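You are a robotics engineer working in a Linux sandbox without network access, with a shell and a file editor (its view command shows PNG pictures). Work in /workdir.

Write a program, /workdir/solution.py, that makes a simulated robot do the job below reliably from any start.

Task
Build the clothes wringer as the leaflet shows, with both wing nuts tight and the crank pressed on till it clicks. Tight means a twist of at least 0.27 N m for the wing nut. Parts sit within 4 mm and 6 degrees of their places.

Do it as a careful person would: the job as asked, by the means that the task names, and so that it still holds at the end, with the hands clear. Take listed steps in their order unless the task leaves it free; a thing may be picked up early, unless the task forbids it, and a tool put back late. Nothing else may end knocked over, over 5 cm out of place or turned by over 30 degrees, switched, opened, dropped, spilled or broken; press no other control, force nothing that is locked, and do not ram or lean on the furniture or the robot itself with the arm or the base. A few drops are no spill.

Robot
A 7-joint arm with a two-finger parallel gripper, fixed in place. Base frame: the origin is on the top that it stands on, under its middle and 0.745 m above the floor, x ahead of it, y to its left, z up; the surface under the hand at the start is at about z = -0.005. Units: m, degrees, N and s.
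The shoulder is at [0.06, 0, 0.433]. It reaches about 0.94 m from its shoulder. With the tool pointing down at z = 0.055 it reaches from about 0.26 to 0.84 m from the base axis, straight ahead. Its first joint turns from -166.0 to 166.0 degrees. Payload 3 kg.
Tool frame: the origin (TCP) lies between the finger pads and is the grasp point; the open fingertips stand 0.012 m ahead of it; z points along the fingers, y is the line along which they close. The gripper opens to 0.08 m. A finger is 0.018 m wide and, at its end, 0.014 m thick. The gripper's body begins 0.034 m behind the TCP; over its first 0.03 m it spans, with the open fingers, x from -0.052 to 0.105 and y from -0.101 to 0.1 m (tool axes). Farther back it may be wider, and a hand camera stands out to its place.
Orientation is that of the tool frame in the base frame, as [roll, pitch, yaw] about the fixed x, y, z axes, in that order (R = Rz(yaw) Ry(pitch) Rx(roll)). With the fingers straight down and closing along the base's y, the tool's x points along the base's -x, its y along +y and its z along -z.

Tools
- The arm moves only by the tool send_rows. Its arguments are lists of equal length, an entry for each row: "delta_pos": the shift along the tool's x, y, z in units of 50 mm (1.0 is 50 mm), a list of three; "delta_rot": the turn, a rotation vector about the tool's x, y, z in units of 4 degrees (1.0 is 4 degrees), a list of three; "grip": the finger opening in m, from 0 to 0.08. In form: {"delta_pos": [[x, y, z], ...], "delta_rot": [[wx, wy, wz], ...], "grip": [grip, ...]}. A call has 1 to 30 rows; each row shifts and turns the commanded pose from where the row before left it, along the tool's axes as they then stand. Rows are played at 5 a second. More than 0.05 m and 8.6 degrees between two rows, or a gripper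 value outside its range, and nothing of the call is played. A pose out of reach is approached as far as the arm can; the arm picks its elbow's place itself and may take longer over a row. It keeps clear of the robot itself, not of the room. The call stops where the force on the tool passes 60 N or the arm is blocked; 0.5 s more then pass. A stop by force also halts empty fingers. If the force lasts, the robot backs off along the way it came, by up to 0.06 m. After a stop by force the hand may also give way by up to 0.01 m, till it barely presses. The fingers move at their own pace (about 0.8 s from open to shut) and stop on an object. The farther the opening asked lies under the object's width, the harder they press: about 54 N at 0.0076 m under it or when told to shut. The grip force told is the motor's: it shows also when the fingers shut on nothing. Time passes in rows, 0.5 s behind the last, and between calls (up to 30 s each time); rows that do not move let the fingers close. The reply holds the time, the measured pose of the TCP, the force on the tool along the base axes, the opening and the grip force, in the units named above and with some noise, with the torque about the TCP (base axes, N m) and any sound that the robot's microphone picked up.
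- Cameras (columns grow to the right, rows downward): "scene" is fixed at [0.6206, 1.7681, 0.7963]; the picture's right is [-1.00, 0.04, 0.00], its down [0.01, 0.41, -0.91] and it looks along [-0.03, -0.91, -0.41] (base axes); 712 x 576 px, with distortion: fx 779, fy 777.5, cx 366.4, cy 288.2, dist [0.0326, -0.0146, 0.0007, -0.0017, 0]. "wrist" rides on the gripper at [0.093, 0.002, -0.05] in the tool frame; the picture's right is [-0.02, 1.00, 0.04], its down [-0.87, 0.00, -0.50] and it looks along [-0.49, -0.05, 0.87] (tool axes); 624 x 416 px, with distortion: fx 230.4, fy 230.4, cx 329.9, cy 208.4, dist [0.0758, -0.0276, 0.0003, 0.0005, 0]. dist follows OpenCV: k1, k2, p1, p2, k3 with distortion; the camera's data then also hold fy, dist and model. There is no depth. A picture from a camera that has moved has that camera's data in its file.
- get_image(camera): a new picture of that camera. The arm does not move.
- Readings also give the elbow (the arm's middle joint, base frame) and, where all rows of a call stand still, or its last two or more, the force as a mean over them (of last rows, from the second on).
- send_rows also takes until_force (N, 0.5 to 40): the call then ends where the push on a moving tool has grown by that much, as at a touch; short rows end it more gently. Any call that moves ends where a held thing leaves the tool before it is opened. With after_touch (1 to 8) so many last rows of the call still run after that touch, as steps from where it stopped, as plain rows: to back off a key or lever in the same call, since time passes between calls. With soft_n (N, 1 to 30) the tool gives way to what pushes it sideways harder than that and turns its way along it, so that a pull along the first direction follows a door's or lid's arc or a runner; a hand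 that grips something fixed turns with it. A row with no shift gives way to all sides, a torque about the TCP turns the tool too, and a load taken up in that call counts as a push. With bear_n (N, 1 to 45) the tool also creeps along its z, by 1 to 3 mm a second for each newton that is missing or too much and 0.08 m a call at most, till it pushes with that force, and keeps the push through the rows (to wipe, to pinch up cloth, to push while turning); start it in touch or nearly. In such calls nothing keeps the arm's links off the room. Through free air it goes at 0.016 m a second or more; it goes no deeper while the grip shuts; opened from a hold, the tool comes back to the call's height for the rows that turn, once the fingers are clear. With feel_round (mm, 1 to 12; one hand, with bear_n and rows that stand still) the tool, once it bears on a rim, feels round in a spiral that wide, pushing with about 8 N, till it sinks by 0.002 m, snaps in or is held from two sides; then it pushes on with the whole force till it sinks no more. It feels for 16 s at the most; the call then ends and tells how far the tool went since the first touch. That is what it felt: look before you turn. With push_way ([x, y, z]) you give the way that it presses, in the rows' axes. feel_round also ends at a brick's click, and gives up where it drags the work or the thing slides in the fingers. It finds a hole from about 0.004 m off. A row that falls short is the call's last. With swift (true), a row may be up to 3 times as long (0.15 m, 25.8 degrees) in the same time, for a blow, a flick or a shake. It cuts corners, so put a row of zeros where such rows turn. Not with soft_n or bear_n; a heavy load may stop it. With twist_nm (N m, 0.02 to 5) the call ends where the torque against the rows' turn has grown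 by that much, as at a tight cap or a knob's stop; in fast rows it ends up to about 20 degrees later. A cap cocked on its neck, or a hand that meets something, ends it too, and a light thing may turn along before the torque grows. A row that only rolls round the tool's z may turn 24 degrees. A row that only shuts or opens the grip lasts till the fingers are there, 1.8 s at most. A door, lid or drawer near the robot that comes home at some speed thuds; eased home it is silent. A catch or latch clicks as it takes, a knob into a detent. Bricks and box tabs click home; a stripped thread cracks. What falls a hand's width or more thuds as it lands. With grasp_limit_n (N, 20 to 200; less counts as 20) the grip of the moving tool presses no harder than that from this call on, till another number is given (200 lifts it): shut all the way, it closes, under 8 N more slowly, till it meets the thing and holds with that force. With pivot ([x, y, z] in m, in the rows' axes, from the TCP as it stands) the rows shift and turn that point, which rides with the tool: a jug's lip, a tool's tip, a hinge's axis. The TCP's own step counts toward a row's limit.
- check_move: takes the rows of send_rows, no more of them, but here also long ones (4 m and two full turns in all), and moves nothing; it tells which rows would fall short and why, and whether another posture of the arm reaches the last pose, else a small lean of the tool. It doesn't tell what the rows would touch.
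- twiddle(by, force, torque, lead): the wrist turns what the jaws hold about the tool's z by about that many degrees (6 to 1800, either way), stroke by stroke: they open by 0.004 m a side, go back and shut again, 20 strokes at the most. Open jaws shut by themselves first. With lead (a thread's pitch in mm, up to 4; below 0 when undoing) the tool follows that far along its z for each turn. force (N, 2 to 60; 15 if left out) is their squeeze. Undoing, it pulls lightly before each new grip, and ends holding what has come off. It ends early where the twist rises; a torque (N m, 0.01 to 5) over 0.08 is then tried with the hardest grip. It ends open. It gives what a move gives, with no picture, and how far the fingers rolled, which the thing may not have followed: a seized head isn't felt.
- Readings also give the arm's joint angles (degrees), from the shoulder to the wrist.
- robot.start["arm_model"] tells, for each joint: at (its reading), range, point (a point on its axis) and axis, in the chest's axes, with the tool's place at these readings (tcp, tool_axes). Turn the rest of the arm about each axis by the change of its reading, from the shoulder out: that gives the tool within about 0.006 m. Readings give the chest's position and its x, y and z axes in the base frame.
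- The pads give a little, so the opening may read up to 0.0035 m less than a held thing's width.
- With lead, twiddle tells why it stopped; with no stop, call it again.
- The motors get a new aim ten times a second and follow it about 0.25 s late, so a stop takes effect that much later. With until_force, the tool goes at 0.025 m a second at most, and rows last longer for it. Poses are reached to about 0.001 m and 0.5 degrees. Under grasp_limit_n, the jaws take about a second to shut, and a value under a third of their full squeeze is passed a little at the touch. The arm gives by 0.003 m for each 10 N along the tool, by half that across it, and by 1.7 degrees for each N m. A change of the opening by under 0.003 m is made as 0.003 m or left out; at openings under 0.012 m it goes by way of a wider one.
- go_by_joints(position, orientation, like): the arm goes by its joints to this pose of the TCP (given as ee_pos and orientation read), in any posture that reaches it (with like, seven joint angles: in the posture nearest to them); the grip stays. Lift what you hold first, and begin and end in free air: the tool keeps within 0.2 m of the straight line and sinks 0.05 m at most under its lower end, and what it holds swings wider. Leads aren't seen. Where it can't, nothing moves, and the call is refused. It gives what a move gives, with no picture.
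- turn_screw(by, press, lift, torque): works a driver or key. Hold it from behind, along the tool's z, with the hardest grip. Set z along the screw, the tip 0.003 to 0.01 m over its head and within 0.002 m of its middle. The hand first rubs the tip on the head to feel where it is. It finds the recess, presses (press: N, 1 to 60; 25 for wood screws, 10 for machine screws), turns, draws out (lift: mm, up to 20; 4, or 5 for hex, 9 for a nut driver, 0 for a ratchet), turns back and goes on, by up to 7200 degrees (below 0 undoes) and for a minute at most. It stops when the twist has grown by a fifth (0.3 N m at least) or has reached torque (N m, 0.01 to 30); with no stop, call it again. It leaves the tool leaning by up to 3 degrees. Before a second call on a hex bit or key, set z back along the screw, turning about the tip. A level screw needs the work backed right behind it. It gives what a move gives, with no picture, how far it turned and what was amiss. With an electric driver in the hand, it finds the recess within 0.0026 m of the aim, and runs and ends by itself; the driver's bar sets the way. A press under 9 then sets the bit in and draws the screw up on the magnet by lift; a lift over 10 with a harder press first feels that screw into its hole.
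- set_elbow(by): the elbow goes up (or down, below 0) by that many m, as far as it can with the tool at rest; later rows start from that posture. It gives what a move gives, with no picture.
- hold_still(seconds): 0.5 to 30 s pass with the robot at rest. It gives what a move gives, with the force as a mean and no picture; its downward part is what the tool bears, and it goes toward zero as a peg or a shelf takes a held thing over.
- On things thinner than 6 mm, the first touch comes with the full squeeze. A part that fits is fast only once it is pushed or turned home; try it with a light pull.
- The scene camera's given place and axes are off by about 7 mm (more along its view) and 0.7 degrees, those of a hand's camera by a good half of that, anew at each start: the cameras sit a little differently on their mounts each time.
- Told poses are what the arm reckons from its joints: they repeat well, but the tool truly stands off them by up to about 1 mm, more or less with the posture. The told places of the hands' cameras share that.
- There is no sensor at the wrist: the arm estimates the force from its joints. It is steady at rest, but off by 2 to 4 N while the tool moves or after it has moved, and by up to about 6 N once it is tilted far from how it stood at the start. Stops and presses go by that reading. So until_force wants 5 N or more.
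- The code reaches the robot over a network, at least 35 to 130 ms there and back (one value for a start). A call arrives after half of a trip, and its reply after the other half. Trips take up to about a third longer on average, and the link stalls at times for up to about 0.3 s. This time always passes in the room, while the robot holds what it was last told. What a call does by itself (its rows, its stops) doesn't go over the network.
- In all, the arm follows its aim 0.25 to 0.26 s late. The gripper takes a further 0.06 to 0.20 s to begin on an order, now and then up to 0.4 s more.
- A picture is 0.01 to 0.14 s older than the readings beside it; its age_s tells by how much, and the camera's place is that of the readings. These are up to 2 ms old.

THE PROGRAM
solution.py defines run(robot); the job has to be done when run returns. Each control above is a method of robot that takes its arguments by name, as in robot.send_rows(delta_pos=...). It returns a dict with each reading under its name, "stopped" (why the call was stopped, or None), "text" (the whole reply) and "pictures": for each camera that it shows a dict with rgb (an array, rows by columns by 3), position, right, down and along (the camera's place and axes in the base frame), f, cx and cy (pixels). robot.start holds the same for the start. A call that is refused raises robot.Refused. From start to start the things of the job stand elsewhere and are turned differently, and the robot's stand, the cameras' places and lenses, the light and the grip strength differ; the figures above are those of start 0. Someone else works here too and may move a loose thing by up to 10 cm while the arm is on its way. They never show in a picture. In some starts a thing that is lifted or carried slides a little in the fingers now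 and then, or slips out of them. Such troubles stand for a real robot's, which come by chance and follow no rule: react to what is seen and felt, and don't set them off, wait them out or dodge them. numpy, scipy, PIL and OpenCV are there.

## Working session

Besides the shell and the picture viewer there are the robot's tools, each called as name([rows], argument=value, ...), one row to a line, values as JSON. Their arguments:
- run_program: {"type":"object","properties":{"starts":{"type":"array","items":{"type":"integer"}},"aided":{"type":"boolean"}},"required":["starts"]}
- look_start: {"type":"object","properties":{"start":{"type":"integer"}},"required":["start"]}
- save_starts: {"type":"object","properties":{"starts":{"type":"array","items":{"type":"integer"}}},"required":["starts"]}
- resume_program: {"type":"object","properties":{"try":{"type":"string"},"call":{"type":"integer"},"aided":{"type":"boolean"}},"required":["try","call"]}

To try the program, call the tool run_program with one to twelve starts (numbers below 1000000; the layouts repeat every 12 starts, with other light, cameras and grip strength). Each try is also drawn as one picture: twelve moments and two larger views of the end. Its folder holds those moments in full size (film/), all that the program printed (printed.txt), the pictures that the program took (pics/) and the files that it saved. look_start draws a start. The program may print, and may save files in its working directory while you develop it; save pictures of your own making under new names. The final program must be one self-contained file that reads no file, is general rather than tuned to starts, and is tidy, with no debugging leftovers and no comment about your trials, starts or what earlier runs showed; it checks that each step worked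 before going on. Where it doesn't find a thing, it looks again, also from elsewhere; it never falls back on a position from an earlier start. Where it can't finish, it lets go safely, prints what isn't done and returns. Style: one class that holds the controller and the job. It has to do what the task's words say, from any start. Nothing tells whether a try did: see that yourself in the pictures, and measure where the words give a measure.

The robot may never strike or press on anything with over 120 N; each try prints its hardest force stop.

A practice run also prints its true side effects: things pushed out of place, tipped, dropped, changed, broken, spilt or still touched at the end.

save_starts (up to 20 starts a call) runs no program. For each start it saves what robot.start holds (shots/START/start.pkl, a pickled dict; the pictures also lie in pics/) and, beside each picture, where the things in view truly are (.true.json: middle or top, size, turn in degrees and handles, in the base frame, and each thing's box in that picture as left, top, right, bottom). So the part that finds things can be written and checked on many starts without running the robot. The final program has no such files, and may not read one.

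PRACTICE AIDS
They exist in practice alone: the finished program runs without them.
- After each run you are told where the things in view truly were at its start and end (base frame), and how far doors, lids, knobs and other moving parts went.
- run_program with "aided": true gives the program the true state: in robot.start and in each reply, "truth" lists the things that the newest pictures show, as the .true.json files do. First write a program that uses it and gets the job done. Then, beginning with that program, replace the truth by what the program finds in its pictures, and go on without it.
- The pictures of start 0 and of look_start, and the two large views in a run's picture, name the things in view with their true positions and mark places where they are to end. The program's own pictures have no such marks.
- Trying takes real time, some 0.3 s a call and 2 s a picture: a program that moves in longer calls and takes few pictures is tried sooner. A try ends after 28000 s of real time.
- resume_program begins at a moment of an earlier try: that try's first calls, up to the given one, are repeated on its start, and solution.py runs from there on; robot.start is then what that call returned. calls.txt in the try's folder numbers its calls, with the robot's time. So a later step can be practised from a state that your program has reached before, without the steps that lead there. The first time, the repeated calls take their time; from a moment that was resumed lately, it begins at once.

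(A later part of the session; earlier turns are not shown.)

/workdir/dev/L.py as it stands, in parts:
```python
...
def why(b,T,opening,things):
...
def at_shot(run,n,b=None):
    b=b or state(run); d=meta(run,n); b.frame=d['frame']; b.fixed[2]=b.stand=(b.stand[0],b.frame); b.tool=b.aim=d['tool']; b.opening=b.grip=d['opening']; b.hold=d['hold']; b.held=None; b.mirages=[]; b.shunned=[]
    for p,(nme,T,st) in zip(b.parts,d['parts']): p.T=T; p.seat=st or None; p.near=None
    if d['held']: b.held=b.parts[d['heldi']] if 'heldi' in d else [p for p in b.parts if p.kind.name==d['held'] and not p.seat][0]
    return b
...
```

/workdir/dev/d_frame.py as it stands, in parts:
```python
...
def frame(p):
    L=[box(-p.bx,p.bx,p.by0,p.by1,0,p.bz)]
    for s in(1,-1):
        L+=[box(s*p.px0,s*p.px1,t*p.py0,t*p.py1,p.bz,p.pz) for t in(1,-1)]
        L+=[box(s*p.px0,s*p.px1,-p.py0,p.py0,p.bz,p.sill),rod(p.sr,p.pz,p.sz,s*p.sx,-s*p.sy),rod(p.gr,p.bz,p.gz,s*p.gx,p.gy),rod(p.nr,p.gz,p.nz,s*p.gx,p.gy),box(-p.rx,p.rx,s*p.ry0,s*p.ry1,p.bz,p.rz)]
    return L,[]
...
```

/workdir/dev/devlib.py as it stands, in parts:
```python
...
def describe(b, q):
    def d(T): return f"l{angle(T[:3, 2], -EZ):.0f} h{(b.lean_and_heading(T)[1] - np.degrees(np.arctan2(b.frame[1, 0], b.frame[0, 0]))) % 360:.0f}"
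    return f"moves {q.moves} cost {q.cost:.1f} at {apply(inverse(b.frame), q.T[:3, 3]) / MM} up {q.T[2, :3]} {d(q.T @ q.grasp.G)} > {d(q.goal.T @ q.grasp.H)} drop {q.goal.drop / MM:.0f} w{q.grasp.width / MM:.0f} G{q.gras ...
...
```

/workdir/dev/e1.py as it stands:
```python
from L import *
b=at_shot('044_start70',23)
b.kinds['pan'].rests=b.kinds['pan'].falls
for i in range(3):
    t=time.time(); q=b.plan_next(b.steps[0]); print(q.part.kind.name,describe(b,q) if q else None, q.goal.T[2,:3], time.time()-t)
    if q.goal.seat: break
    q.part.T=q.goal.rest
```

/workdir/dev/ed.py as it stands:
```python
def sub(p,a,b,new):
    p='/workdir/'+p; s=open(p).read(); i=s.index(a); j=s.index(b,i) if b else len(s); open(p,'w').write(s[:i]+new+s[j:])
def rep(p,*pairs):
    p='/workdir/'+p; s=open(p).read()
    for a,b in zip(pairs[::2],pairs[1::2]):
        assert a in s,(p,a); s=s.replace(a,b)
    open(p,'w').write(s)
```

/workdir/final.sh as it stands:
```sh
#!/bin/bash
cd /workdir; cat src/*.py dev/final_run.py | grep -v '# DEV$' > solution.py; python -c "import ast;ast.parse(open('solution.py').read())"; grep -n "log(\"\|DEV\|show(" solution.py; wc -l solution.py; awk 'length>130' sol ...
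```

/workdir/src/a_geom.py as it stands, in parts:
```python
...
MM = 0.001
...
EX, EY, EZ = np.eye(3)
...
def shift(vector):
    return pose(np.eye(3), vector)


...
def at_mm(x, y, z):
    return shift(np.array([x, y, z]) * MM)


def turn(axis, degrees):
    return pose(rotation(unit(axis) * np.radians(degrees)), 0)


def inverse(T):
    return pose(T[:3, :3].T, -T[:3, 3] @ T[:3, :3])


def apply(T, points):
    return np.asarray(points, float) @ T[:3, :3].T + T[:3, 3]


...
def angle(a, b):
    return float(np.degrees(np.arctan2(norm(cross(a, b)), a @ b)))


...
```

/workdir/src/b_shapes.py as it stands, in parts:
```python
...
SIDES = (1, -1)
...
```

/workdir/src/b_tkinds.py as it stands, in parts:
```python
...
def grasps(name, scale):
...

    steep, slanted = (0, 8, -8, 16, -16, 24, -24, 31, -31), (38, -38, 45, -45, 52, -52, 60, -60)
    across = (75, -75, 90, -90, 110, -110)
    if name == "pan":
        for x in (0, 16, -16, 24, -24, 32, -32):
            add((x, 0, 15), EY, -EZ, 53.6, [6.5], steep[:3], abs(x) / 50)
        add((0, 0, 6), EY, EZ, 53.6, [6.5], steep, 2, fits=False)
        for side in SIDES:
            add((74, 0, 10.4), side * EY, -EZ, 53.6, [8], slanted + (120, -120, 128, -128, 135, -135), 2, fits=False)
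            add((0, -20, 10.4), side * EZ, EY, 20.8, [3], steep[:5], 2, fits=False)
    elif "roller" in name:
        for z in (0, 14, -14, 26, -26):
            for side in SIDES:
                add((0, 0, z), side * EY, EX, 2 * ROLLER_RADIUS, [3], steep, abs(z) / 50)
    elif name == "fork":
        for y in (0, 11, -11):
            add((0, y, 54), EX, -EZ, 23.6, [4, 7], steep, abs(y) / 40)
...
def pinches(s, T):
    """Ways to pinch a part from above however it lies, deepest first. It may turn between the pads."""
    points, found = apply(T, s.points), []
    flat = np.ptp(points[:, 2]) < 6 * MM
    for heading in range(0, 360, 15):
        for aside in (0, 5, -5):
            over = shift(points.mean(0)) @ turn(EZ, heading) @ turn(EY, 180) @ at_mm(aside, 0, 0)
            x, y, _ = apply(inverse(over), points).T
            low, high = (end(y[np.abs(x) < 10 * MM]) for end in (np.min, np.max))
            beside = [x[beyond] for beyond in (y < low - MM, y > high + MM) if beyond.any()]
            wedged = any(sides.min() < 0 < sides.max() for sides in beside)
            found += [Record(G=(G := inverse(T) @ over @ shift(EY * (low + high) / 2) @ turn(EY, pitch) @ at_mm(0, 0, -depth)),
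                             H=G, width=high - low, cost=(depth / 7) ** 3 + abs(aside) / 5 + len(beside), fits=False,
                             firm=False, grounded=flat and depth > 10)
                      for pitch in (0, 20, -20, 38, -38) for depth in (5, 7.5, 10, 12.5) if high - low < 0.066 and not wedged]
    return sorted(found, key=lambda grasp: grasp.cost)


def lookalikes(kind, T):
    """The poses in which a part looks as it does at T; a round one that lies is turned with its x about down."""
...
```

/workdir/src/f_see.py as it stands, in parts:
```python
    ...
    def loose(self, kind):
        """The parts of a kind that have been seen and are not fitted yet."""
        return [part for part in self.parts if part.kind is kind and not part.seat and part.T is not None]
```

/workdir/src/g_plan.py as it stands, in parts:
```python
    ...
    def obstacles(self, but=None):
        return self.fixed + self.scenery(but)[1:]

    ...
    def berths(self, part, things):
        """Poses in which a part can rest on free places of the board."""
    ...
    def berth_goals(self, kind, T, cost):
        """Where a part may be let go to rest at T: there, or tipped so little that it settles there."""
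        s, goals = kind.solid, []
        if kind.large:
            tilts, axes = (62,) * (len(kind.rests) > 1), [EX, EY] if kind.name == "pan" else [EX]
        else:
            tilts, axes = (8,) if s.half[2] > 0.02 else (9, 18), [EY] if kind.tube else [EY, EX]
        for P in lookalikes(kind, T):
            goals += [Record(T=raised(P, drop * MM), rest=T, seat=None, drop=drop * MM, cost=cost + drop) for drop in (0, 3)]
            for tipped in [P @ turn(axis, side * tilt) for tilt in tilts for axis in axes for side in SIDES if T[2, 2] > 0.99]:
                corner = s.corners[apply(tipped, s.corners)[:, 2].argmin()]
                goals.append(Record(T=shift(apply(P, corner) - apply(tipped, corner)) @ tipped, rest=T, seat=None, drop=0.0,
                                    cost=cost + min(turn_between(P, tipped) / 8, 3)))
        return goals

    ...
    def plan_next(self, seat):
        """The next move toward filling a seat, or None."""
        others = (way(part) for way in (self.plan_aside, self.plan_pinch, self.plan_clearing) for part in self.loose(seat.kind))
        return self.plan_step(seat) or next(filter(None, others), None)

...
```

```bash
cd /workdir/dev && cat > e2.py <<'E'
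from ed import *
rep('src/g_plan.py',
"""            tilts, axes = (62,) * (len(kind.rests) > 1), [EX, EY]""","""            tilts, axes = (62, 72) * (len(kind.rests) > 1), [EX, EY]""")
rep('src/b_tkinds.py',"slanted + (120, -120, 128, -128, 135, -135), 2","slanted + (128, -128, 135, -135, 142, -142), 2")
E
python e2.py; cat >> e1.py <<'E'
p=q.part; things=b.obstacles(p)
for c,T in b.berths(p,things):
    if T[2,2]<-.9:
        print(apply(inverse(b.frame),T[:3,3])/MM, T[:3,0], [f'{angle((P@g.G)[:3,2],-EZ):.0f} '+why(b,P@g.G,g.width+.006,things) for P in lookalikes(p.kind,T) for g in p.kind.grasps if 130<angle(g.G[:3,2],-EZ)<140 and g.G[0,3]>.074])
E
python e1.py
```

```text
pan moves 1 cost 11.3 at [ -27.17 -126.64   20.13] up [-0.  0. -1.] l0 h359 > l0 h54 drop 0 w53 G[ 0.    0.   -0.56]  [-0. -0. -1.] 0.36110591888427734
pan moves 1 cost 11.4 at [  -0.   -178.11   20.09] up [-0. -0. -1.] l0 h54 > l0 h294 drop 0 w53 G[ 0.    0.   -0.56]  [-0. -0. -1.] 0.34102416038513184
pan moves 1 cost 11.2 at [ -79.15 -178.11   20.09] up [-0. -0. -1.] l0 h294 > l0 h54 drop 0 w53 G[ 0.    0.   -0.56]  [-0. -0. -1.] 0.3272578716278076
[  -0.   -178.11   20.09] [-0.8 -0.6 -0. ] ['45 arm(b-47,s257),P:table-17.7,P:board-18.7', '45 arm(b-47,s257),P:frame-23.7', '45 arm(b71,s-83),P:table-17.9', '45 arm(b71,s-83)']
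[  -0.   -178.11   20.09] [-0.39 -0.92 -0.  ] ['45 P:table-17.7,P:board-18.7,P:frame-37.8', '45 P:frame-37.8', '45 arm(b64,s-33),P:table-17.9', '45 arm(b64,s-33)']
[  -0.   -178.11   20.09] [ 0.99  0.12 -0.  ] ['45 arm(b71,s-88),P:table-17.9', '45 arm(b71,s-88)', '45 arm(b-50,s255),P:table-17.7,P:board-18.7', '45 arm(b-50,s255),P:frame-44.2']
[ -79.15 -178.11   20.09] [-0.8 -0.6 -0. ] ['45 arm(b-38,s227),P:table-17.7,P:board-18.7', '45 arm(b-38,s227),P:frame-23.1', '45 arm(b69,s-110),P:table-17.9', '45 arm(b69,s-110)']
[ -79.15 -178.11   20.09] [-0.39 -0.92 -0.  ] ['45 P:table-17.7,P:board-18.7,P:frame-20.5', '45 P:frame-20.5,P:top roller-12.6', '45 arm(b62,s-50),P:table-17.9', '45 arm(b62,s-50)']
[ -79.15 -178.11   20.09] [ 0.92 -0.39 -0.  ] ['45 arm(b67,s-92),P:table-17.8,F:top roller-3.6', '45 arm(b67,s-92),F:top roller-3.6', '45 arm(b-26,s215),P:table-17.8,P:board-18.7', '45 arm(b-26,s215),P:frame-17.0']
[ -79.15 -178.11   20.09] [ 0.99  0.12 -0.  ] ['45 arm(b71,s-125),P:table-17.9', '45 arm(b71,s-125)', '45 arm(b-49,s225),P:table-17.7,P:board-18.7', '45 arm(b-49,s225),P:frame-19.8']
```

```bash
cd /workdir/dev && cat > e2.py <<'E'
from ed import *
rep('src/g_plan.py',
"""            tilts, axes = (62, 72) * (len(kind.rests) > 1), [EX, EY] if kind.name == "pan" else [EX]
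        else:
            tilts, axes = (8,) if s.half[2] > 0.02 else (9, 18), [EY] if kind.tube else [EY, EX]
""","""            tilts = [(EX, 62)] + [(EY, 72), (EY, 80)] * (kind.name == "pan") if len(kind.rests) > 1 else []
        else:
            tilts = [(axis, tilt) for tilt in ((8,) if s.half[2] > 0.02 else (9, 18)) for axis in (EY, EX)[:2 - kind.tube]]
""",
"for tilt in tilts for axis in axes for side in SIDES if T[2, 2] > 0.99]","for axis, tilt in tilts for side in SIDES if T[2, 2] > 0.99]")
rep('src/b_tkinds.py',"slanted + (128, -128, 135, -135, 142, -142), 2","slanted + (135, -135, 149, -149), 2")
E
python e2.py; python e1.py | head -3 | cut -c1-200
```

```text
pan moves 3 cost 31.6 at [ -27.17 -126.64   20.13] up [-0.  0. -1.] l0 h359 > l0 h54 drop 0 w53 G[ 0.    0.   -0.56]  [-0. -0. -1.] 0.20973706245422363
pan moves 2 cost 20.2 at [  -0.   -178.11   20.09] up [-0. -0. -1.] l31 h54 > l69 h287 drop 0 w53 G[3.35 0.   0.36]  [0.98 0.   0.17] 0.2068943977355957
pan moves 1 cost 6.5 at [   0.   -178.1    -0.49] up [0. 0. 1.] l8 h287 > l8 h180 drop 0 w53 G[24.65  0.   21.28]  [0. 0. 1.] 0.15607213973999023
```

```bash
cd /workdir && for f in runs/0{2[0-9],3[0-9],4[0-9]}_*/log.txt; do grep -B2 "^DROPPED" $f | awk -v f=${f:5:11} '/INJECT/{inj=1} /  play/{p=$0} /^DROPPED/{ if(!inj){match(p,/at \[[^]]*\]/); print f,$2,$3,substr(p,RSTART,RLENGTH)}; inj=0}'; done | sed 's/ 0.0 / /; s/  */ /g' | sort -k2,2 | awk '{printf "%s; ", $0} END{print NR}'
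```

```text
023_start9/ bar ; 024_start4/ bar at [-435.3 -38.1 58.9]; 024_start6/ bar at [-407.4 -21.7 38.8]; 025_start24 bar 0.0168 at [-421.8 -98.7 25.4]; 025_start26 bar at [-422. -7.9 42.9]; 025_start33 bar 0.0173 at [-408.6 -49.8 27.8]; 030_start35 bar at [ -70.1 -125.4 152.7]; 031_start39 bar at [-339.7 -129. 109.2]; 031_start42 bar at [ -70.5 -161.4 125.6]; 042_start52 bar at [-265.5 -72.2 108.9]; 042_start58 bar at [-372.6 -33.2 131.3]; 030_start25 block at [180.6 -20. 149.2]; 031_start37 block at [ -37.2 -139.8 101.1]; 042_start57 block at [221.3 -46.1 140.4]; 031_start38 crank at [ 158.4 -223.3 39. ]; 031_start38 crank at [ 173.9 -208. 108.4]; 042_start50 crank at [ 312.1 -175.1 39.9]; 025_start26 guide at [ -21.8 -186.7 15.4]; 030_start33 guide at [ 220.6 -206. 119.3]; 042_start59 guide at [ -65.7 -139.8 102. ]; 044_start69 guide at [ 136. -157.9 137.5]; 044_start69 guide at [ 181.5 -186.6 48.7]; 023_start2/ nut 0.0129 at [ 285. -183.9 15.6]; 023_start9/ nut 0.0117 at [326.4 -40.6 14.9]; 023_start9/ nut at [202.1 -28.8 12.9]; 023_start9/ nut at [326.4 -40.6 14.9]; 025_start26 nut at [ -21.8 -186.7 15.4]; 025_start26 nut at [ -23.8 -182. 16.7]; 025_start26 nut at [ -29.8 -186.6 40.3]; 025_start33 nut at [327. -40.8 16.1]; 030_start34 nut at [ 15.4 -168.3 144.9]; 031_start42 nut at [198.3 1.5 201.8]; 042_start52 nut at [ 325. -181.5 38.5]; 042_start52 nut at [ 333.4 -112.1 70. ]; 044_start63 nut at [ 297.8 -144.4 121.5]; 044_start68 nut at [271.1 -77.4 108.4]; 044_start68 nut at [282.7 -55.3 106. ]; 044_start68 nut at [292.2 -17. 76.1]; 044_start70 nut at [269.5 -50.5 105.6]; 024_start10 pan 0.0377 at [ -88.3 -172.1 41.6]; 042_start58 pan 0.0003 at [ -89.3 -172.8 45.1]; 042_start59 pan at [ -21.4 -185.6 60.8]; 044_start61 pan at [-35.1 -81.5 193.7]; 024_start4/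 shelf at [ 177.1 -174.2 46.4]; 025_start32 shelf at [ 139.3 -188.6 45.8]; 042_start52 shelf at [ 115.7 -163.2 113.5]; 042_start57 shelf at [ 159.1 -174.1 46.7]; 043_start52 shelf at [-20.4 -61.5 113.7]; 024_start4/ spring ; 025_start35 spring ; 025_start35 spring ; 031_start36 spring at [ 303.8 -127.3 73.9]; 031_start36 spring at [320. -61.4 103.9]; 044_start69 spring at [ 322.5 -166.9 54.6]; 044_start69 spring at [ 326.6 -165. 45.2]; 024_start10 washer at [ -88.3 -172.1 41.6]; 030_start26 washer at [-103.6 -140.3 148.9]; 030_start35 washer at [ 250.9 -126. 39.1]; 031_start42 washer at [ 23.9 -146.4 125.8]; 042_start50 washer 0.0006 at [ -39.7 -139.7 148.8]; 042_start57 washer at [ 372.9 -100.9 139. ]; 61
```

```bash
cd /workdir/dev && cat > e2.py <<'E'
from ed import *
rep('src/b_tkinds.py',
"""            found += [Record(G=(G := inverse(T) @ over @ shift(EY * (low + high) / 2) @ turn(EY, pitch) @ at_mm(0, 0, -depth)),
                             H=G, width=high - low, cost=(depth / 7) ** 3 + abs(aside) / 5 + len(beside), fits=False,
                             firm=False, grounded=flat and depth > 10)
                      for pitch in (0, 20, -20, 38, -38) for depth in (5, 7.5, 10, 12.5) if high - low < 0.066 and not wedged]
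""","""            if high - low > 0.066 or wedged:
                continue
            middle = inverse(T) @ over @ shift(EY * (low + high) / 2)
            found += [Record(G=(G := middle @ turn(EY, pitch) @ at_mm(0, 0, -depth)), H=G, width=high - low,
                             cost=(depth / 7) ** 3 + abs(aside) / 5 + len(beside) + (abs(pitch) > 40),
                             fits=False, firm=False, grounded=flat and depth > 10)
                      for pitch in (0, 20, -20, 38, -38, 50, -50) for depth in (5, 7.5, 10, 12.5)]
""")
E
python e2.py; cat > e1.py <<'E'
from L import *
b=at_shot('044_start70',231)
t=time.time(); q=b.plan_next(b.steps[16]); print(describe(b,q) if q else None, time.time()-t)
p=b.loose(b.kinds['guide'])[0]; print(p.T[:3,2]@b.frame[:3,:3])
R=[f'{g.width/MM:.0f} '+f"l{angle((p.T@g.G)[:3, 2], -EZ):.0f} z{(p.T@g.G)[:3,2]@b.frame[:3,:3]} "+why(b,p.T@g.G,g.width+.006,b.obstacles(p)) for g in pinches(p.kind.solid,p.T)]
print('\n'.join(sorted(R,key=len)[:25]))
E
python e1.py
```

```text
moves 1 cost 16.4 at [-90.94 -81.91   9.82] up [-1.   -0.08 -0.  ] l38 h272 > l38 h272 drop 0 w23 G[-9.61 -3.46 11.57] PINCH 2.7910428047180176
[ 1.   -0.01  0.  ]
23 l38 z[-0.03  0.62 -0.79] OK
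26 l20 z[ 0.07  0.33 -0.94] F:pan-3.8
26 l38 z[ 0.13  0.6  -0.79] F:pan-3.1
29 l38 z[ 0.28  0.55 -0.79] F:pan-6.1
27 l38 z[-0.18  0.59 -0.79] F:pan-6.3
29 l20 z[ 0.16  0.3  -0.94] F:pan-6.3
26 l20 z[ 0.07  0.33 -0.94] F:pan-5.1
24 l20 z[-0.01  0.34 -0.94] P:frame-1.5
23 l20 z[-0.01  0.34 -0.94] P:frame-4.0
23 l0 z[ 0.  0. -1.] P:frame-4.5,P:shelf-8.7
23 l0 z[ 0.  0. -1.] P:frame-4.5,P:shelf-7.3
23 l0 z[ 0.  0. -1.] P:frame-4.5,P:shelf-7.1
24 l0 z[ 0.  0. -1.] P:frame-4.6,P:shelf-12.6
24 l0 z[ 0.  0. -1.] P:frame-4.6,P:shelf-12.3
23 l0 z[ 0.  0. -1.] P:frame-4.5,P:shelf-10.3
24 l0 z[ 0.  0. -1.] P:frame-4.6,P:shelf-12.1
24 l0 z[ 0.  0. -1.] P:frame-4.6,P:shelf-11.9
26 l38 z[ 0.13  0.6  -0.79] P:pan1.9,F:pan-1.4
27 l38 z[-0.18  0.59 -0.79] P:pan2.4,F:pan-5.9
26 l38 z[ 0.13  0.6  -0.79] P:bar1.6,F:pan-1.1
23 l38 z[-0.03  0.62 -0.79] F:pan-2.1,F:pan-1.2
24 l38 z[-0.03  0.62 -0.79] F:pan-0.7,F:pan-1.5
26 l38 z[ 0.13  0.6  -0.79] F:pan-3.9,F:pan-1.3
23 l38 z[-0.03  0.62 -0.79] F:pan-1.1,F:pan-2.3
24 l38 z[-0.03  0.62 -0.79] F:pan-0.4,F:pan-1.2
```

```bash
cd /workdir && ./final.sh; awk 'length>125{print FILENAME":"FNR": "length}' solution.py | wc -l; awk 'length>120' solution.py | wc -l; python -m pyflakes solution.py 2>&1 | head -3; awk 'length>128{print FNR": "$0}' solution.py; python - <<'E'
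import ast,re
s=open('/workdir/solution.py').read(); t=ast.parse(s)
for n in ast.walk(t):
    if isinstance(n,ast.FunctionDef) and len(re.findall(r'\b'+n.name+r'\b',s))<2: print('unused',n.name)
for m in set(re.findall(r'\b[A-Z][A-Z_]{2,}\b',s)):
    if len(re.findall(r'\b'+m+r'\b',s))<2: print('unused',m)
for n in ast.walk(t):
    if isinstance(n,ast.FunctionDef):
        st={x.id for x in ast.walk(n) if isinstance(x,ast.Name) and isinstance(x.ctx,ast.Store)}|{a.arg for a in n.args.args}; ld={x.id for x in ast.walk(n) if isinstance(x,ast.Name) and isinstance(x.ctx,ast.Load)}
        if st-ld-{'_','self'}: print(n.name,st-ld-{'_','self'})
E
cat src/c_vision.py
```

```text
1986 solution.py
8
20
51
python3.13: No module named pyflakes
427:                 add((0, -20, 5.7), side * EZ, EY, 11.4 + abs(roll) / 8, [4], steep[:5], 2 + abs(roll) / 10, roll, True, fits=False)
893:         if abs(self.opening - self.width) < min(4 * MM, self.width / 2) and "left the tool" not in (self.reply["stopped"] or ""):
1174:             return 0.15 * sum(other is kind and norm(apply(T, kind.solid.middle) - place) < 8 * MM for other, place in self.mirages)
1190:                          if self.strain(T := self.stance(x, y - front, z + height + up, heading)) < 8 and self.room(T) >= FREE_AIR), None)
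1216:                 plain = [view for view in views_of(middle, s.radius, views, 3) if norm(view.T[:3, 3] - middle) < 0.2 + 3 * s.radius
1322:                 if room >= FREE_AIR and all(self.room(raised(P, up)) > 6 * MM for up in np.arange(0.015, 0.21 - P[2, 3], 0.015)):
1419:         grasps = [Record(G=inverse(self.hold), H=inverse(self.hold), width=self.opening, cost=0, fits=True)] if self.held else kind.grasps
1429:                 for k, g in np.argwhere((costs < np.inf) & [grasp.fits or not (place == end and goals[0].seat) for grasp in grasps]):
1496:                 goals = (Record(T=T, rest=T, seat=None, drop=0.0) for T in sorted(rests, key=lambda T: self.strain(T @ grasp.G)))
1518:                 if all(gap((s, shift(way * u + EZ * 3 * MM) @ part.T), thing, MM) > 0 for u in (0.3, 0.6, 1) for thing in things)]
1523:                           @ at_mm(0, 0, -12) for spot in spots for heading in range(0, 360, 30) for lean in (0, 20, -20, 40, -40)])
1607:             if abs(self.opening - grasp.width) < 4.5 * MM or not grasp.firm and self.opening > min(6 * MM, *part.kind.solid.half):
1634:             rough = sorted((best_shift(s, view.tool @ about(3 * MM * EZ, turn(EY, pitch)) @ self.hold, [view], shifts, 2, others, 100)
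unused run
unused __init__
unused INTER_LINEAR
unused BORDER_REPLICATE
unused MORPH_ELLIPSE
unused TERM_CRITERIA_COUNT
tighten {'stroke'}
fit {'attempt'}


# ---------------------------------------------------------------- pictures

def make_view(picture):
    """A picture with its camera: T takes camera axes to the base frame."""
    u, _, vt = np.linalg.svd(np.array([picture[k] for k in ("right", "down", "along")], float).T)
    K = np.diag([picture["f"], picture.get("fy", picture["f"]), 1.0])
    K[:2, 2] = picture["cx"] - 0.5, picture["cy"] - 0.5
    rgb = np.ascontiguousarray(picture["rgb"], np.uint8)
    root = np.sqrt(cv2.GaussianBlur(rgb.astype(np.float32), (0, 0), 0.6) + 12) * 20
    mix = np.float32([[0.33, 0.34, 0.33], [0.9, -0.9, 0], [0.4, 0.4, -0.8]])
    told = pose(u @ vt, picture["position"])
    return Record(rgb=rgb, tone=cv2.transform(root, mix), told=told, T=told, K=K, f=float(picture["f"]),
                  dist=np.array(picture.get("dist", np.zeros(5)), float), free=np.ones(rgb.shape[:2], bool), maps={})


def project(view, points):
    """Pixels of points in the base frame; those out of the camera's sight fall far outside the picture."""
    c = (np.asarray(points) - view.T[:3, 3]) @ view.T[:3, :3]
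    depth = np.maximum(c[..., 2], 1e-4)
    x, y = c[..., 0] / depth, c[..., 1] / depth
    r = np.minimum(x * x + y * y, 4.0)
    k1, k2, p1, p2, k3 = view.dist
    radial = 1 + r * (k1 + r * (k2 + r * k3)) + (r < 4) * 2 * (p1 * y + p2 * x)
    return np.stack([(x * radial + p2 * r) * view.K[0, 0] + view.K[0, 2],
                     (y * radial + p1 * r) * view.K[1, 1] + view.K[1, 2]], -1)


def camera_rays(view, pixels):
    flat = cv2.undistortPointsIter(np.asarray(pixels, float).reshape(-1, 1, 2), view.K, view.dist, None, None,
                                   (cv2.TERM_CRITERIA_COUNT, 20, 0)).reshape(-1, 2)
    return unit(np.c_[flat, np.ones(len(flat))])


def in_sight(view, pixels, margin=4):
    """Which pixels lie in the picture and are not covered by the hand."""
    h, w = view.free.shape
    u, v = pixels[..., 0], pixels[..., 1]
    inside = (u > margin) & (v > margin) & (u < w - 1 - margin) & (v < h - 1 - margin)
    return inside & view.free[np.clip(v + 0.5, 0, h - 1).astype(int), np.clip(u + 0.5, 0, w - 1).astype(int)]


def sample(image, pixels):
    grid = np.clip(pixels, -9, 9999).astype(np.float32).reshape(len(pixels), -1, 2)
    values = cv2.remap(image, grid, None, cv2.INTER_LINEAR, borderMode=cv2.BORDER_REPLICATE)
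    return values.reshape(pixels.shape[:-1] + image.shape[2:])


def unblocked(view, points, others):
    """Which points none of the other (solid, pose) pairs hides."""
    eye, clear = view.T[:3, 3], np.ones(len(points), bool)
    reach = np.linalg.norm(points - eye, axis=1)
    rays = (points - eye) / reach[:, None]
    for s, T in others:
        middle = apply(T, s.middle) - eye
        ahead = rays @ middle
        near = clear & (middle @ middle - ahead ** 2 < s.radius ** 2) & (ahead < reach + s.radius)
        if near.any():
            back = inverse(T)
            clear[near] = ~hidden(s, apply(back, points[near]), apply(back, eye))
    return clear


def edge_pixels(view, points, along, others=()):
    """Those of the edge points that a view shows: their places, pixels and normals in the picture."""
    pixels = project(view, points)
    tangent = project(view, points + along * MM) - pixels
    per_mm = view.f * MM / np.linalg.norm(points - view.T[:3, 3], axis=1)
    keep = in_sight(view, pixels) & (np.linalg.norm(tangent, axis=1) > 0.25 * per_mm)
    keep[keep] = unblocked(view, points[keep], others)
    view.kept = keep  # DEV
    return points[keep], pixels[keep], unit(tangent[keep, ::-1] * [1, -1])


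def outline(s, T, view, others=()):
    """The edge points of a solid at pose T that a view shows."""
    index = edges_seen(s, apply(inverse(T), view.T[:3, 3]))
    view.index = index  # DEV
    return edge_pixels(view, apply(T, s.points[index]), s.along[index] @ T[:3, :3].T, others)


def steps_across(view, pixels, normals, reach, count=3):
    """Offsets (px) and heights of the strongest steps in the picture across each edge point."""
    offsets = np.arange(-reach - 1.25, reach + 1.3, 0.5)
    line = pixels[:, None] + normals[:, None] * offsets[:, None]
    side = (normals[:, ::-1] * [-1.3, 1.3])[:, None]
    profile = sum(sample(view.tone, line + side * k) for k in (-1, 0, 1)) / 3
    slope = np.linalg.norm(profile[:, 3:] - profile[:, :-3], axis=2)
    before, here, after = slope[:, :-2], slope[:, 1:-1], slope[:, 2:]
    height = np.where((here > before) & (here >= after), here, 0)
    place = offsets[1:-4] + 0.75 + 0.25 * (after - before) / np.maximum(2 * here - before - after, 1e-3) * (height > 0)
    best = np.argsort(-height, axis=1)[:, :count]
    return np.take_along_axis(place, best, 1), np.take_along_axis(height, best, 1)


def edge_terms(view, points, pixels, normals, sigma, faint=12.0):
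    """For each edge point: the picture's steps near it, how far to trust them, and its pixels of shift per metre."""
    place, height = steps_across(view, pixels, normals, np.ceil(2.2 * sigma + 0.5))
    moved = project(view, points[:, None] + np.eye(3) * 1e-5) - pixels[:, None]
    return Record(points=points, place=place, trust=height ** 2 / (height ** 2 + faint ** 2),
                  gain=np.einsum("nij,nj->ni", moved, normals) / 1e-5)


def match_steps(place, trust, moved, sigma):
    """Softly assigns edge points to steps: weight and offset for each point."""
    w = trust * np.exp(-0.5 * ((place - moved[:, None]) / sigma) ** 2)
    total = w.sum(1)
    return total / (total + 0.25), (w * place).sum(1) / (total + 1e-9)


def edge_maps(view, spread):
    """For eight directions, how much like an edge the picture is at or near each pixel (0 to 255)."""
    if spread not in view.maps:
        gx, gy = (cv2.Sobel(view.tone, -1, dx, 1 - dx, scale=1 / 8) for dx in (1, 0))
        a, b = (cv2.GaussianBlur(cv2.transform(m, np.ones((1, 3))), (0, 0), 0.6) for m in (gx * gx - gy * gy, 2 * gx * gy))
        power = cv2.magnitude(a, b) + 1e-3
        crest = power / (power + 4.5 ** 2) * np.sqrt(power / cv2.dilate(power, np.ones((3, 3))))
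        disc = cv2.getStructuringElement(cv2.MORPH_ELLIPSE, (2 * spread + 1,) * 2)
        maps = []
        for t in np.arange(8, dtype=np.float32) * np.float32(np.pi / 4):
            m = cv2.convertScaleAbs(crest * np.maximum((a * np.cos(t) + b * np.sin(t)) / power, 0) ** 2, alpha=255)
            maps.append(cv2.GaussianBlur(cv2.dilate(m, disc), (0, 0), 0.7 * spread) if spread else m)
        view.maps[spread] = np.array(maps)
    return view.maps[spread]


def edge_response(view, pixels, normals, spread):
    direction = np.round(np.arctan2(normals[:, 1], normals[:, 0]) * 8 / np.pi).astype(int) % 8
    h, w = view.free.shape
    u, v = (np.clip(pixels[..., k] + 0.5, 0, n - 1).astype(int) for k, n in enumerate((w, h)))
    return edge_maps(view, spread).ravel()[(direction * h + v) * w + u] / 255


def support(s, T, views, others=(), spread=0):
    """The share of the solid's visible edges, and more loosely of the pattern on it, that the pictures bear out."""
    found = [edge_response(view, *outline(s, T, view, others)[1:], spread) for view in views]
    share = float(np.concatenate(found).sum() / (sum(map(len, found)) + 0.05 * len(s.points)))
    return (share + support(s.pattern, T, views, others, 2)) / 2 if s.pattern else share


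def best_shift(s, T, views, shifts, spread, others=(), most=60):
    """Tries the pose at each of the shifts; gives the best score and pose."""
    total, count = np.zeros(len(shifts)), 6
    for view in views:
        points, pixels, normals = outline(s.pattern or s, T, view, others)
        few = np.linspace(0, len(points) - 1, min(most, len(points))).astype(int)
        slopes = (project(view, points[few, None] + np.eye(3) * MM) - pixels[few, None]) / MM
        moved = (shifts @ slopes.transpose(1, 0, 2).reshape(3, -1)).reshape(len(shifts), -1, 2)
        total += edge_response(view, pixels[few] + moved, normals[few], spread).sum(1)
        count += len(few)
    best = int(np.argmax(total))
    return total[best] / count, shift(shifts[best]) @ T


def grid(reach, step, heights=(0.0,)):
    side = np.arange(-(reach // step), reach // step + 1) * step
    return np.array([[x, y, z] for x in side for y in side for z in heights if np.hypot(x, y) <= reach])


def refine(s, T, views, sigmas=(3, 2, 1.3, 0.9, 0.6), others=(), slack=None):
    """Moves a pose until the solid's edges lie on those in the pictures.

    slack = (axes, six spreads in mm and degrees) holds the pose near the one given, along and about those axes.
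    """
    axes, spreads = slack or (np.eye(3), (30, 30, 30, 60, 60, 60))
    root = np.kron(np.eye(2), axes[:3, :3].T) / (np.array(spreads) * np.repeat([MM, np.pi / 180], 3))[:, None]
    hold, gone = root.T @ root, np.zeros(6)
    for sigma in sigmas:
        middle = apply(T, s.middle)
        terms = [edge_terms(view, *seen, sigma) for view in views if len((seen := outline(s, T, view, others))[0])]
        if not terms:
            break
        J = np.vstack([np.c_[e.gain, np.cross(e.points - middle, e.gain)] for e in terms])
        place, trust = np.vstack([e.place for e in terms]), np.vstack([e.trust for e in terms])
        x = np.zeros(6)
        for _ in range(5):
            weight, offset = match_steps(place, trust, J @ x, sigma)
            x = np.linalg.solve((J.T * weight) @ J + hold, J.T @ (weight * offset) - hold @ gone)
        T = shift(x[:3]) @ about(middle, pose(rotation(x[3:]), 0)) @ T
        gone += x
    return T


def silhouette(view, s, T, grow=0):
    """The pixels that a solid at pose T covers."""
    mask = np.zeros(view.free.shape, np.uint8)
    for piece in s.pieces:
        corners = apply(T, piece)
        if np.all((corners - view.T[:3, 3]) @ view.T[:3, 2] > 5 * MM):
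            rim = cv2.convexHull(np.round(project(view, corners) * 8).astype(np.int32))
            cv2.fillConvexPoly(mask, rim, 1, shift=3)
            if grow:
                cv2.polylines(mask, [rim], True, 1, 2 * grow, shift=3)
    return mask > 0


def blind_spot(view, s, T):
    """The pixels that a solid covers which reaches back past the camera."""
    pixels, seat = np.indices(view.free.shape)[::-1, 2::4, 2::4], inverse(T) @ view.T
    mask = hidden(s, apply(seat, camera_rays(view, pixels.reshape(2, -1).T)), seat[:3, 3], -1.5 * MM)
    return cv2.resize(mask.reshape(pixels.shape[1:]).astype(np.uint8), view.free.shape[::-1]) > 0


def covered(view, things):
    """The pixels that any of the (solid, pose) pairs covers."""
    key = b"".join(T.tobytes() for _, T in things)
    if view.maps.get("things") != key:
        view.maps.update(things=key, covered=np.any([silhouette(view, s, T, 2) for s, T in things], axis=0))
    return view.maps["covered"]


def ramp(value, low, high):
    return np.clip((value - low) / (high - low), 0, 1)


def colour_map(view, colour):
    """How much each pixel looks like the colour (0 to 1), judged against the grey of the kit's board."""
    if colour not in view.maps:
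        r, g, b = np.moveaxis(np.log(cv2.GaussianBlur(view.rgb.astype(np.float32), (0, 0), 0.8) + 8) - view.grey, 2, 0)
        red, yellow = r - g, g - b
        warm, plain = red + yellow, ramp(np.abs(red) + np.abs(yellow), 0.4, 0.25)
        black, brown = ramp(g, -0.45, -0.85) * plain, ramp(red, 0.1, 0.18) * ramp(warm, 0.24, 0.36)
        slope = cv2.magnitude(*(cv2.Sobel(view.tone[..., 0], -1, dx, 1 - dx) for dx in (1, 0)))
        busy = ramp(cv2.medianBlur(cv2.convertScaleAbs(slope, alpha=2.5), 11).astype(np.float32), 30, 130)
        pale, steel = ramp(g, 0.1, 0.3) * view.board, busy * plain * ramp(g, -1.2, -0.6)
        found = {"blue": ramp(warm, -0.15, -0.35), "red": ramp(red, 0.28, 0.42),
                 "brown": brown * ramp(red, 0.6, 0.45), "yellow": ramp(yellow - red, 0.15, 0.4),
                 "brass": ramp(yellow, 0.25, 0.45) * ramp(yellow - red, 0.05, 0.25),
                 "wood": ramp(warm + 0.12 * view.board, 0.24, 0.34) * ramp(warm, 0.7, 0.55) * ramp(g, -0.5, -0.2),
                 "black": black, "black and brown": np.maximum(black, brown), "pale": pale, "steel": steel,
                 "steel and pale": np.maximum(steel, pale * ramp(warm, 0.3, 0.2))}[colour]
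        view.maps[colour] = (found * 255).astype(np.uint8)
    return view.maps[colour]
```

```bash
cd /workdir && for f in src/*.py; do awk -v f=${f:4:3} 'length>120 && !/# DEV$/{print f":"FNR":"$0}' $f; done
```

```text
b_s:29:    spots = [(-357.7, 9.7, 28.4, 4.9), (-357.7, -133.1, 28.4, 4.9), (109.6, -176.6, 4.7, 20.7), (195.5, -176.6, 4.7, 20.7),
b_t:29:                             rests=rests[:1] if large or name == "washer" else rests, falls=rests, grasps=clear, hunts=0)
b_t:49:                G, H = (base @ turn(EX, r) @ turn(EY, pitch) @ at_mm(0, 0, -depth) for r in (roll, 0 if squares else roll))
b_t:106:                add_by_tips(edge + closing * reach / 2, 0, closing, -up, abs(reach), (0, 12, -12, 24, -24), abs(roll) / 3,
b_t:110:                add((0, -20, 5.7), side * EZ, EY, 11.4 + abs(roll) / 8, [4], steep[:5], 2 + abs(roll) / 10, roll, True, fits=False)
b_t:166:    return [P @ turn(EZ, a) for P in [T, T @ flip][:1 if kind.name == "drive roller" else 2] for a in (0, 10, -10, 20, -20)]
c_v:116:        a, b = (cv2.GaussianBlur(cv2.transform(m, np.ones((1, 3))), (0, 0), 0.6) for m in (gx * gx - gy * gy, 2 * gx * gy))
d_f:38:    shown = [v for v in views if in_sight(v, project(v, rim)).sum() >= 4 and norm(v.T[:3, 3] - place) < 0.35 + 2 * radius]
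d_f:99:            if ray[2] < 0 and 0.3 < norm(place) < 0.85 and stats[k, 4] > 80 and all(norm(place - p) > 0.04 for p in places):
e_a:48:        if abs(self.opening - self.width) < min(4 * MM, self.width / 2) and "left the tool" not in (self.reply["stopped"] or ""):
e_a:89:                @ turn(EZ, heading_a + (heading_b - heading_a) * u) @ turn(EY, 180) for u in np.cumsum(pace) / pace.sum()]
e_a:98:                                               delta_rot=[(np.degrees(rotvec(row)) / 4).round(7).tolist() for row in rows],
e_a:105:            short = self.reply["stopped"] or "out of reach" in self.reply["text"] or norm((self.tool - self.aim)[:3, 3]) > 0.03
f_s:110:                weight = in_sight(view, pixels) * np.minimum(0.22 / np.linalg.norm(points - view.T[:3, 3], axis=2), 1) ** 3
f_s:159:        afloat = abs(min(gap((s, T), thing, 0.01) for thing in self.fixed[:4] + others)) > (7 if kind.large else 4.5) * MM
f_s:173:        rough = [T for _, T in rough_poses(kind, place, views[:4], others, reach, np.arange(7) * 4.7 * MM + self.floors[0])]
f_s:185:        """Finds the missing parts of a kind in the pictures, anywhere on the table; places that have misled count less."""
f_s:187:            return 0.15 * sum(other is kind and norm(apply(T, kind.solid.middle) - place) < 8 * MM for other, place in self.mirages)
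f_s:204:                         if self.strain(T := self.stance(x, y - front, z + height + up, heading)) < 8 and self.room(T) >= FREE_AIR), None)
f_s:231:                plain = [view for view in views_of(middle, s.radius, views, 3) if norm(view.T[:3, 3] - middle) < 0.2 + 3 * s.radius
f_s:236:                if plain and self.merit(part.kind, part.T, plain, others) < SEEN and self.refit(part, part.T, plain)[0] < SEEN:
f_s:242:        freely = refine(kind.solid, T, views, (4, 3, 2, 1.3, 0.9, 0.6), others + self.ground, (np.eye(3), (3, 3, 2, 4, 4, 6)))
g_p:39:        return min(gap(piece, thing, FREE_AIR) for thing in self.obstacles(self.held) + [self.keep_out] for piece in moving)
g_p:51:                if room >= FREE_AIR and all(self.room(raised(P, up)) > 6 * MM for up in np.arange(0.015, 0.21 - P[2, 3], 0.015)):
g_p:57:        ends = [[T] + [raised(T, height - T[2, 3]) for height in HEIGHTS if height > T[2, 3] + 0.01] for T in (start, end)]
g_p:98:        points = np.array([self.spot(x, y, BOARD_TOP)[:3, 3] for x in range(-340, 380, 20) for y in range(-180, 60, 20)])
g_p:101:        costs = (4 * ramp(room, 0.08, 0) ** 2 + 2 * ramp(beside, 0.13, 0.05) + np.linalg.norm(points - part.T[:3, 3], axis=1)
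g_p:123:            tilts = [(axis, tilt) for tilt in ((8,) if s.half[2] > 0.02 else (9, 18)) for axis in (EY, EX)[:2 - kind.tube]]
g_p:125:            goals += [Record(T=raised(P, drop * MM), rest=T, seat=None, drop=drop * MM, cost=cost + drop) for drop in (0, 3)]
g_p:128:                goals.append(Record(T=shift(apply(P, corner) - apply(tipped, corner)) @ tipped, rest=T, seat=None, drop=0.0,
g_p:150:        grasps = [Record(G=inverse(self.hold), H=inverse(self.hold), width=self.opening, cost=0, fits=True)] if self.held else kind.grasps
g_p:160:                for k, g in np.argwhere((costs < np.inf) & [grasp.fits or not (place == end and goals[0].seat) for grasp in grasps]):
g_p:227:                goals = (Record(T=T, rest=T, seat=None, drop=0.0) for T in sorted(rests, key=lambda T: self.strain(T @ grasp.G)))
g_p:235:        near = [(gap((part.kind.solid, part.T), (other.kind.solid, other.T), 0.05), k) for k, other in enumerate(self.parts)
g_p:249:                if all(gap((s, shift(way * u + EZ * 3 * MM) @ part.T), thing, MM) > 0 for u in (0.3, 0.6, 1) for thing in things)]
g_p:250:        ways.sort(key=lambda way: abs(norm(middle + way) - 0.6) - self.within_reach(part.kind, shift(way) @ part.T, things))
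g_p:253:        tools = np.array([shift(spot + EZ * 9 * MM * np.sin(np.radians(abs(lean)))) @ turn(EZ, heading) @ turn(EY, 180 + lean)
g_p:254:                          @ at_mm(0, 0, -12) for spot in spots for heading in range(0, 360, 30) for lean in (0, 20, -20, 40, -40)])
g_p:262:        others = (way(part) for way in (self.plan_aside, self.plan_pinch, self.plan_clearing) for part in self.loose(seat.kind))
h_a:34:        if part.kind.name != "washer" or not len(under) or part.T[2, 3] < self.floors[2] - 2 * MM or abs(part.T[2, 2]) < 0.9:
h_a:53:            if abs(self.opening - grasp.width) < 4.5 * MM or not grasp.firm and self.opening > min(6 * MM, *part.kind.solid.half):
h_a:81:            shifts = np.array([[x, 0, z] for x in range(-aside, aside + 1) for z in range(down + 1)]) @ axes[:3, :3].T * MM
h_a:82:            rough = sorted((best_shift(s, view.tool @ about(3 * MM * EZ, turn(EY, pitch)) @ self.hold, [view], shifts, 2, others, 100)
h_a:84:            fits = [refine(s, T, [view], (4, 3, 2, 1.3, 0.9, 0.6), others, (axes, (0.1, 0.1, slide, 0.3, 4 * slide, 0.3)))
h_a:106:        return MM / np.tan(np.radians(goal.tilt)) if goal.tilt else 3 * MM if goal.seat.kind.name == "spring" else 6 * MM
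h_a:109:        """Moves the tool against a direction to a pose, or till the held part is stopped; gives the way that is left."""
h_a:111:            if not self.held or self.steer(end, step=0.003, until_force=force) or (self.tool - end)[:3, 3] @ out < 3 * MM:
h_a:116:        """Lowers the held part into its guides, trying to the sides where it meets their rim; tells whether it went in."""
h_a:201:        """Opens the fingers a little and draws them off; a tilted part gets a tap on its high edge, lest it stay wedged."""
h_a:270:        if part.T is not None or part.near is None or norm(part.near[:2] - seat.T[:2, 3]) > 0.045 or part.kind.name == "crank":
h_a:345:            turned = self.play([raised(self.aim, -sink * k / count) @ turn(EZ, sweep * k / count) for k in range(1, count + 1)],
```

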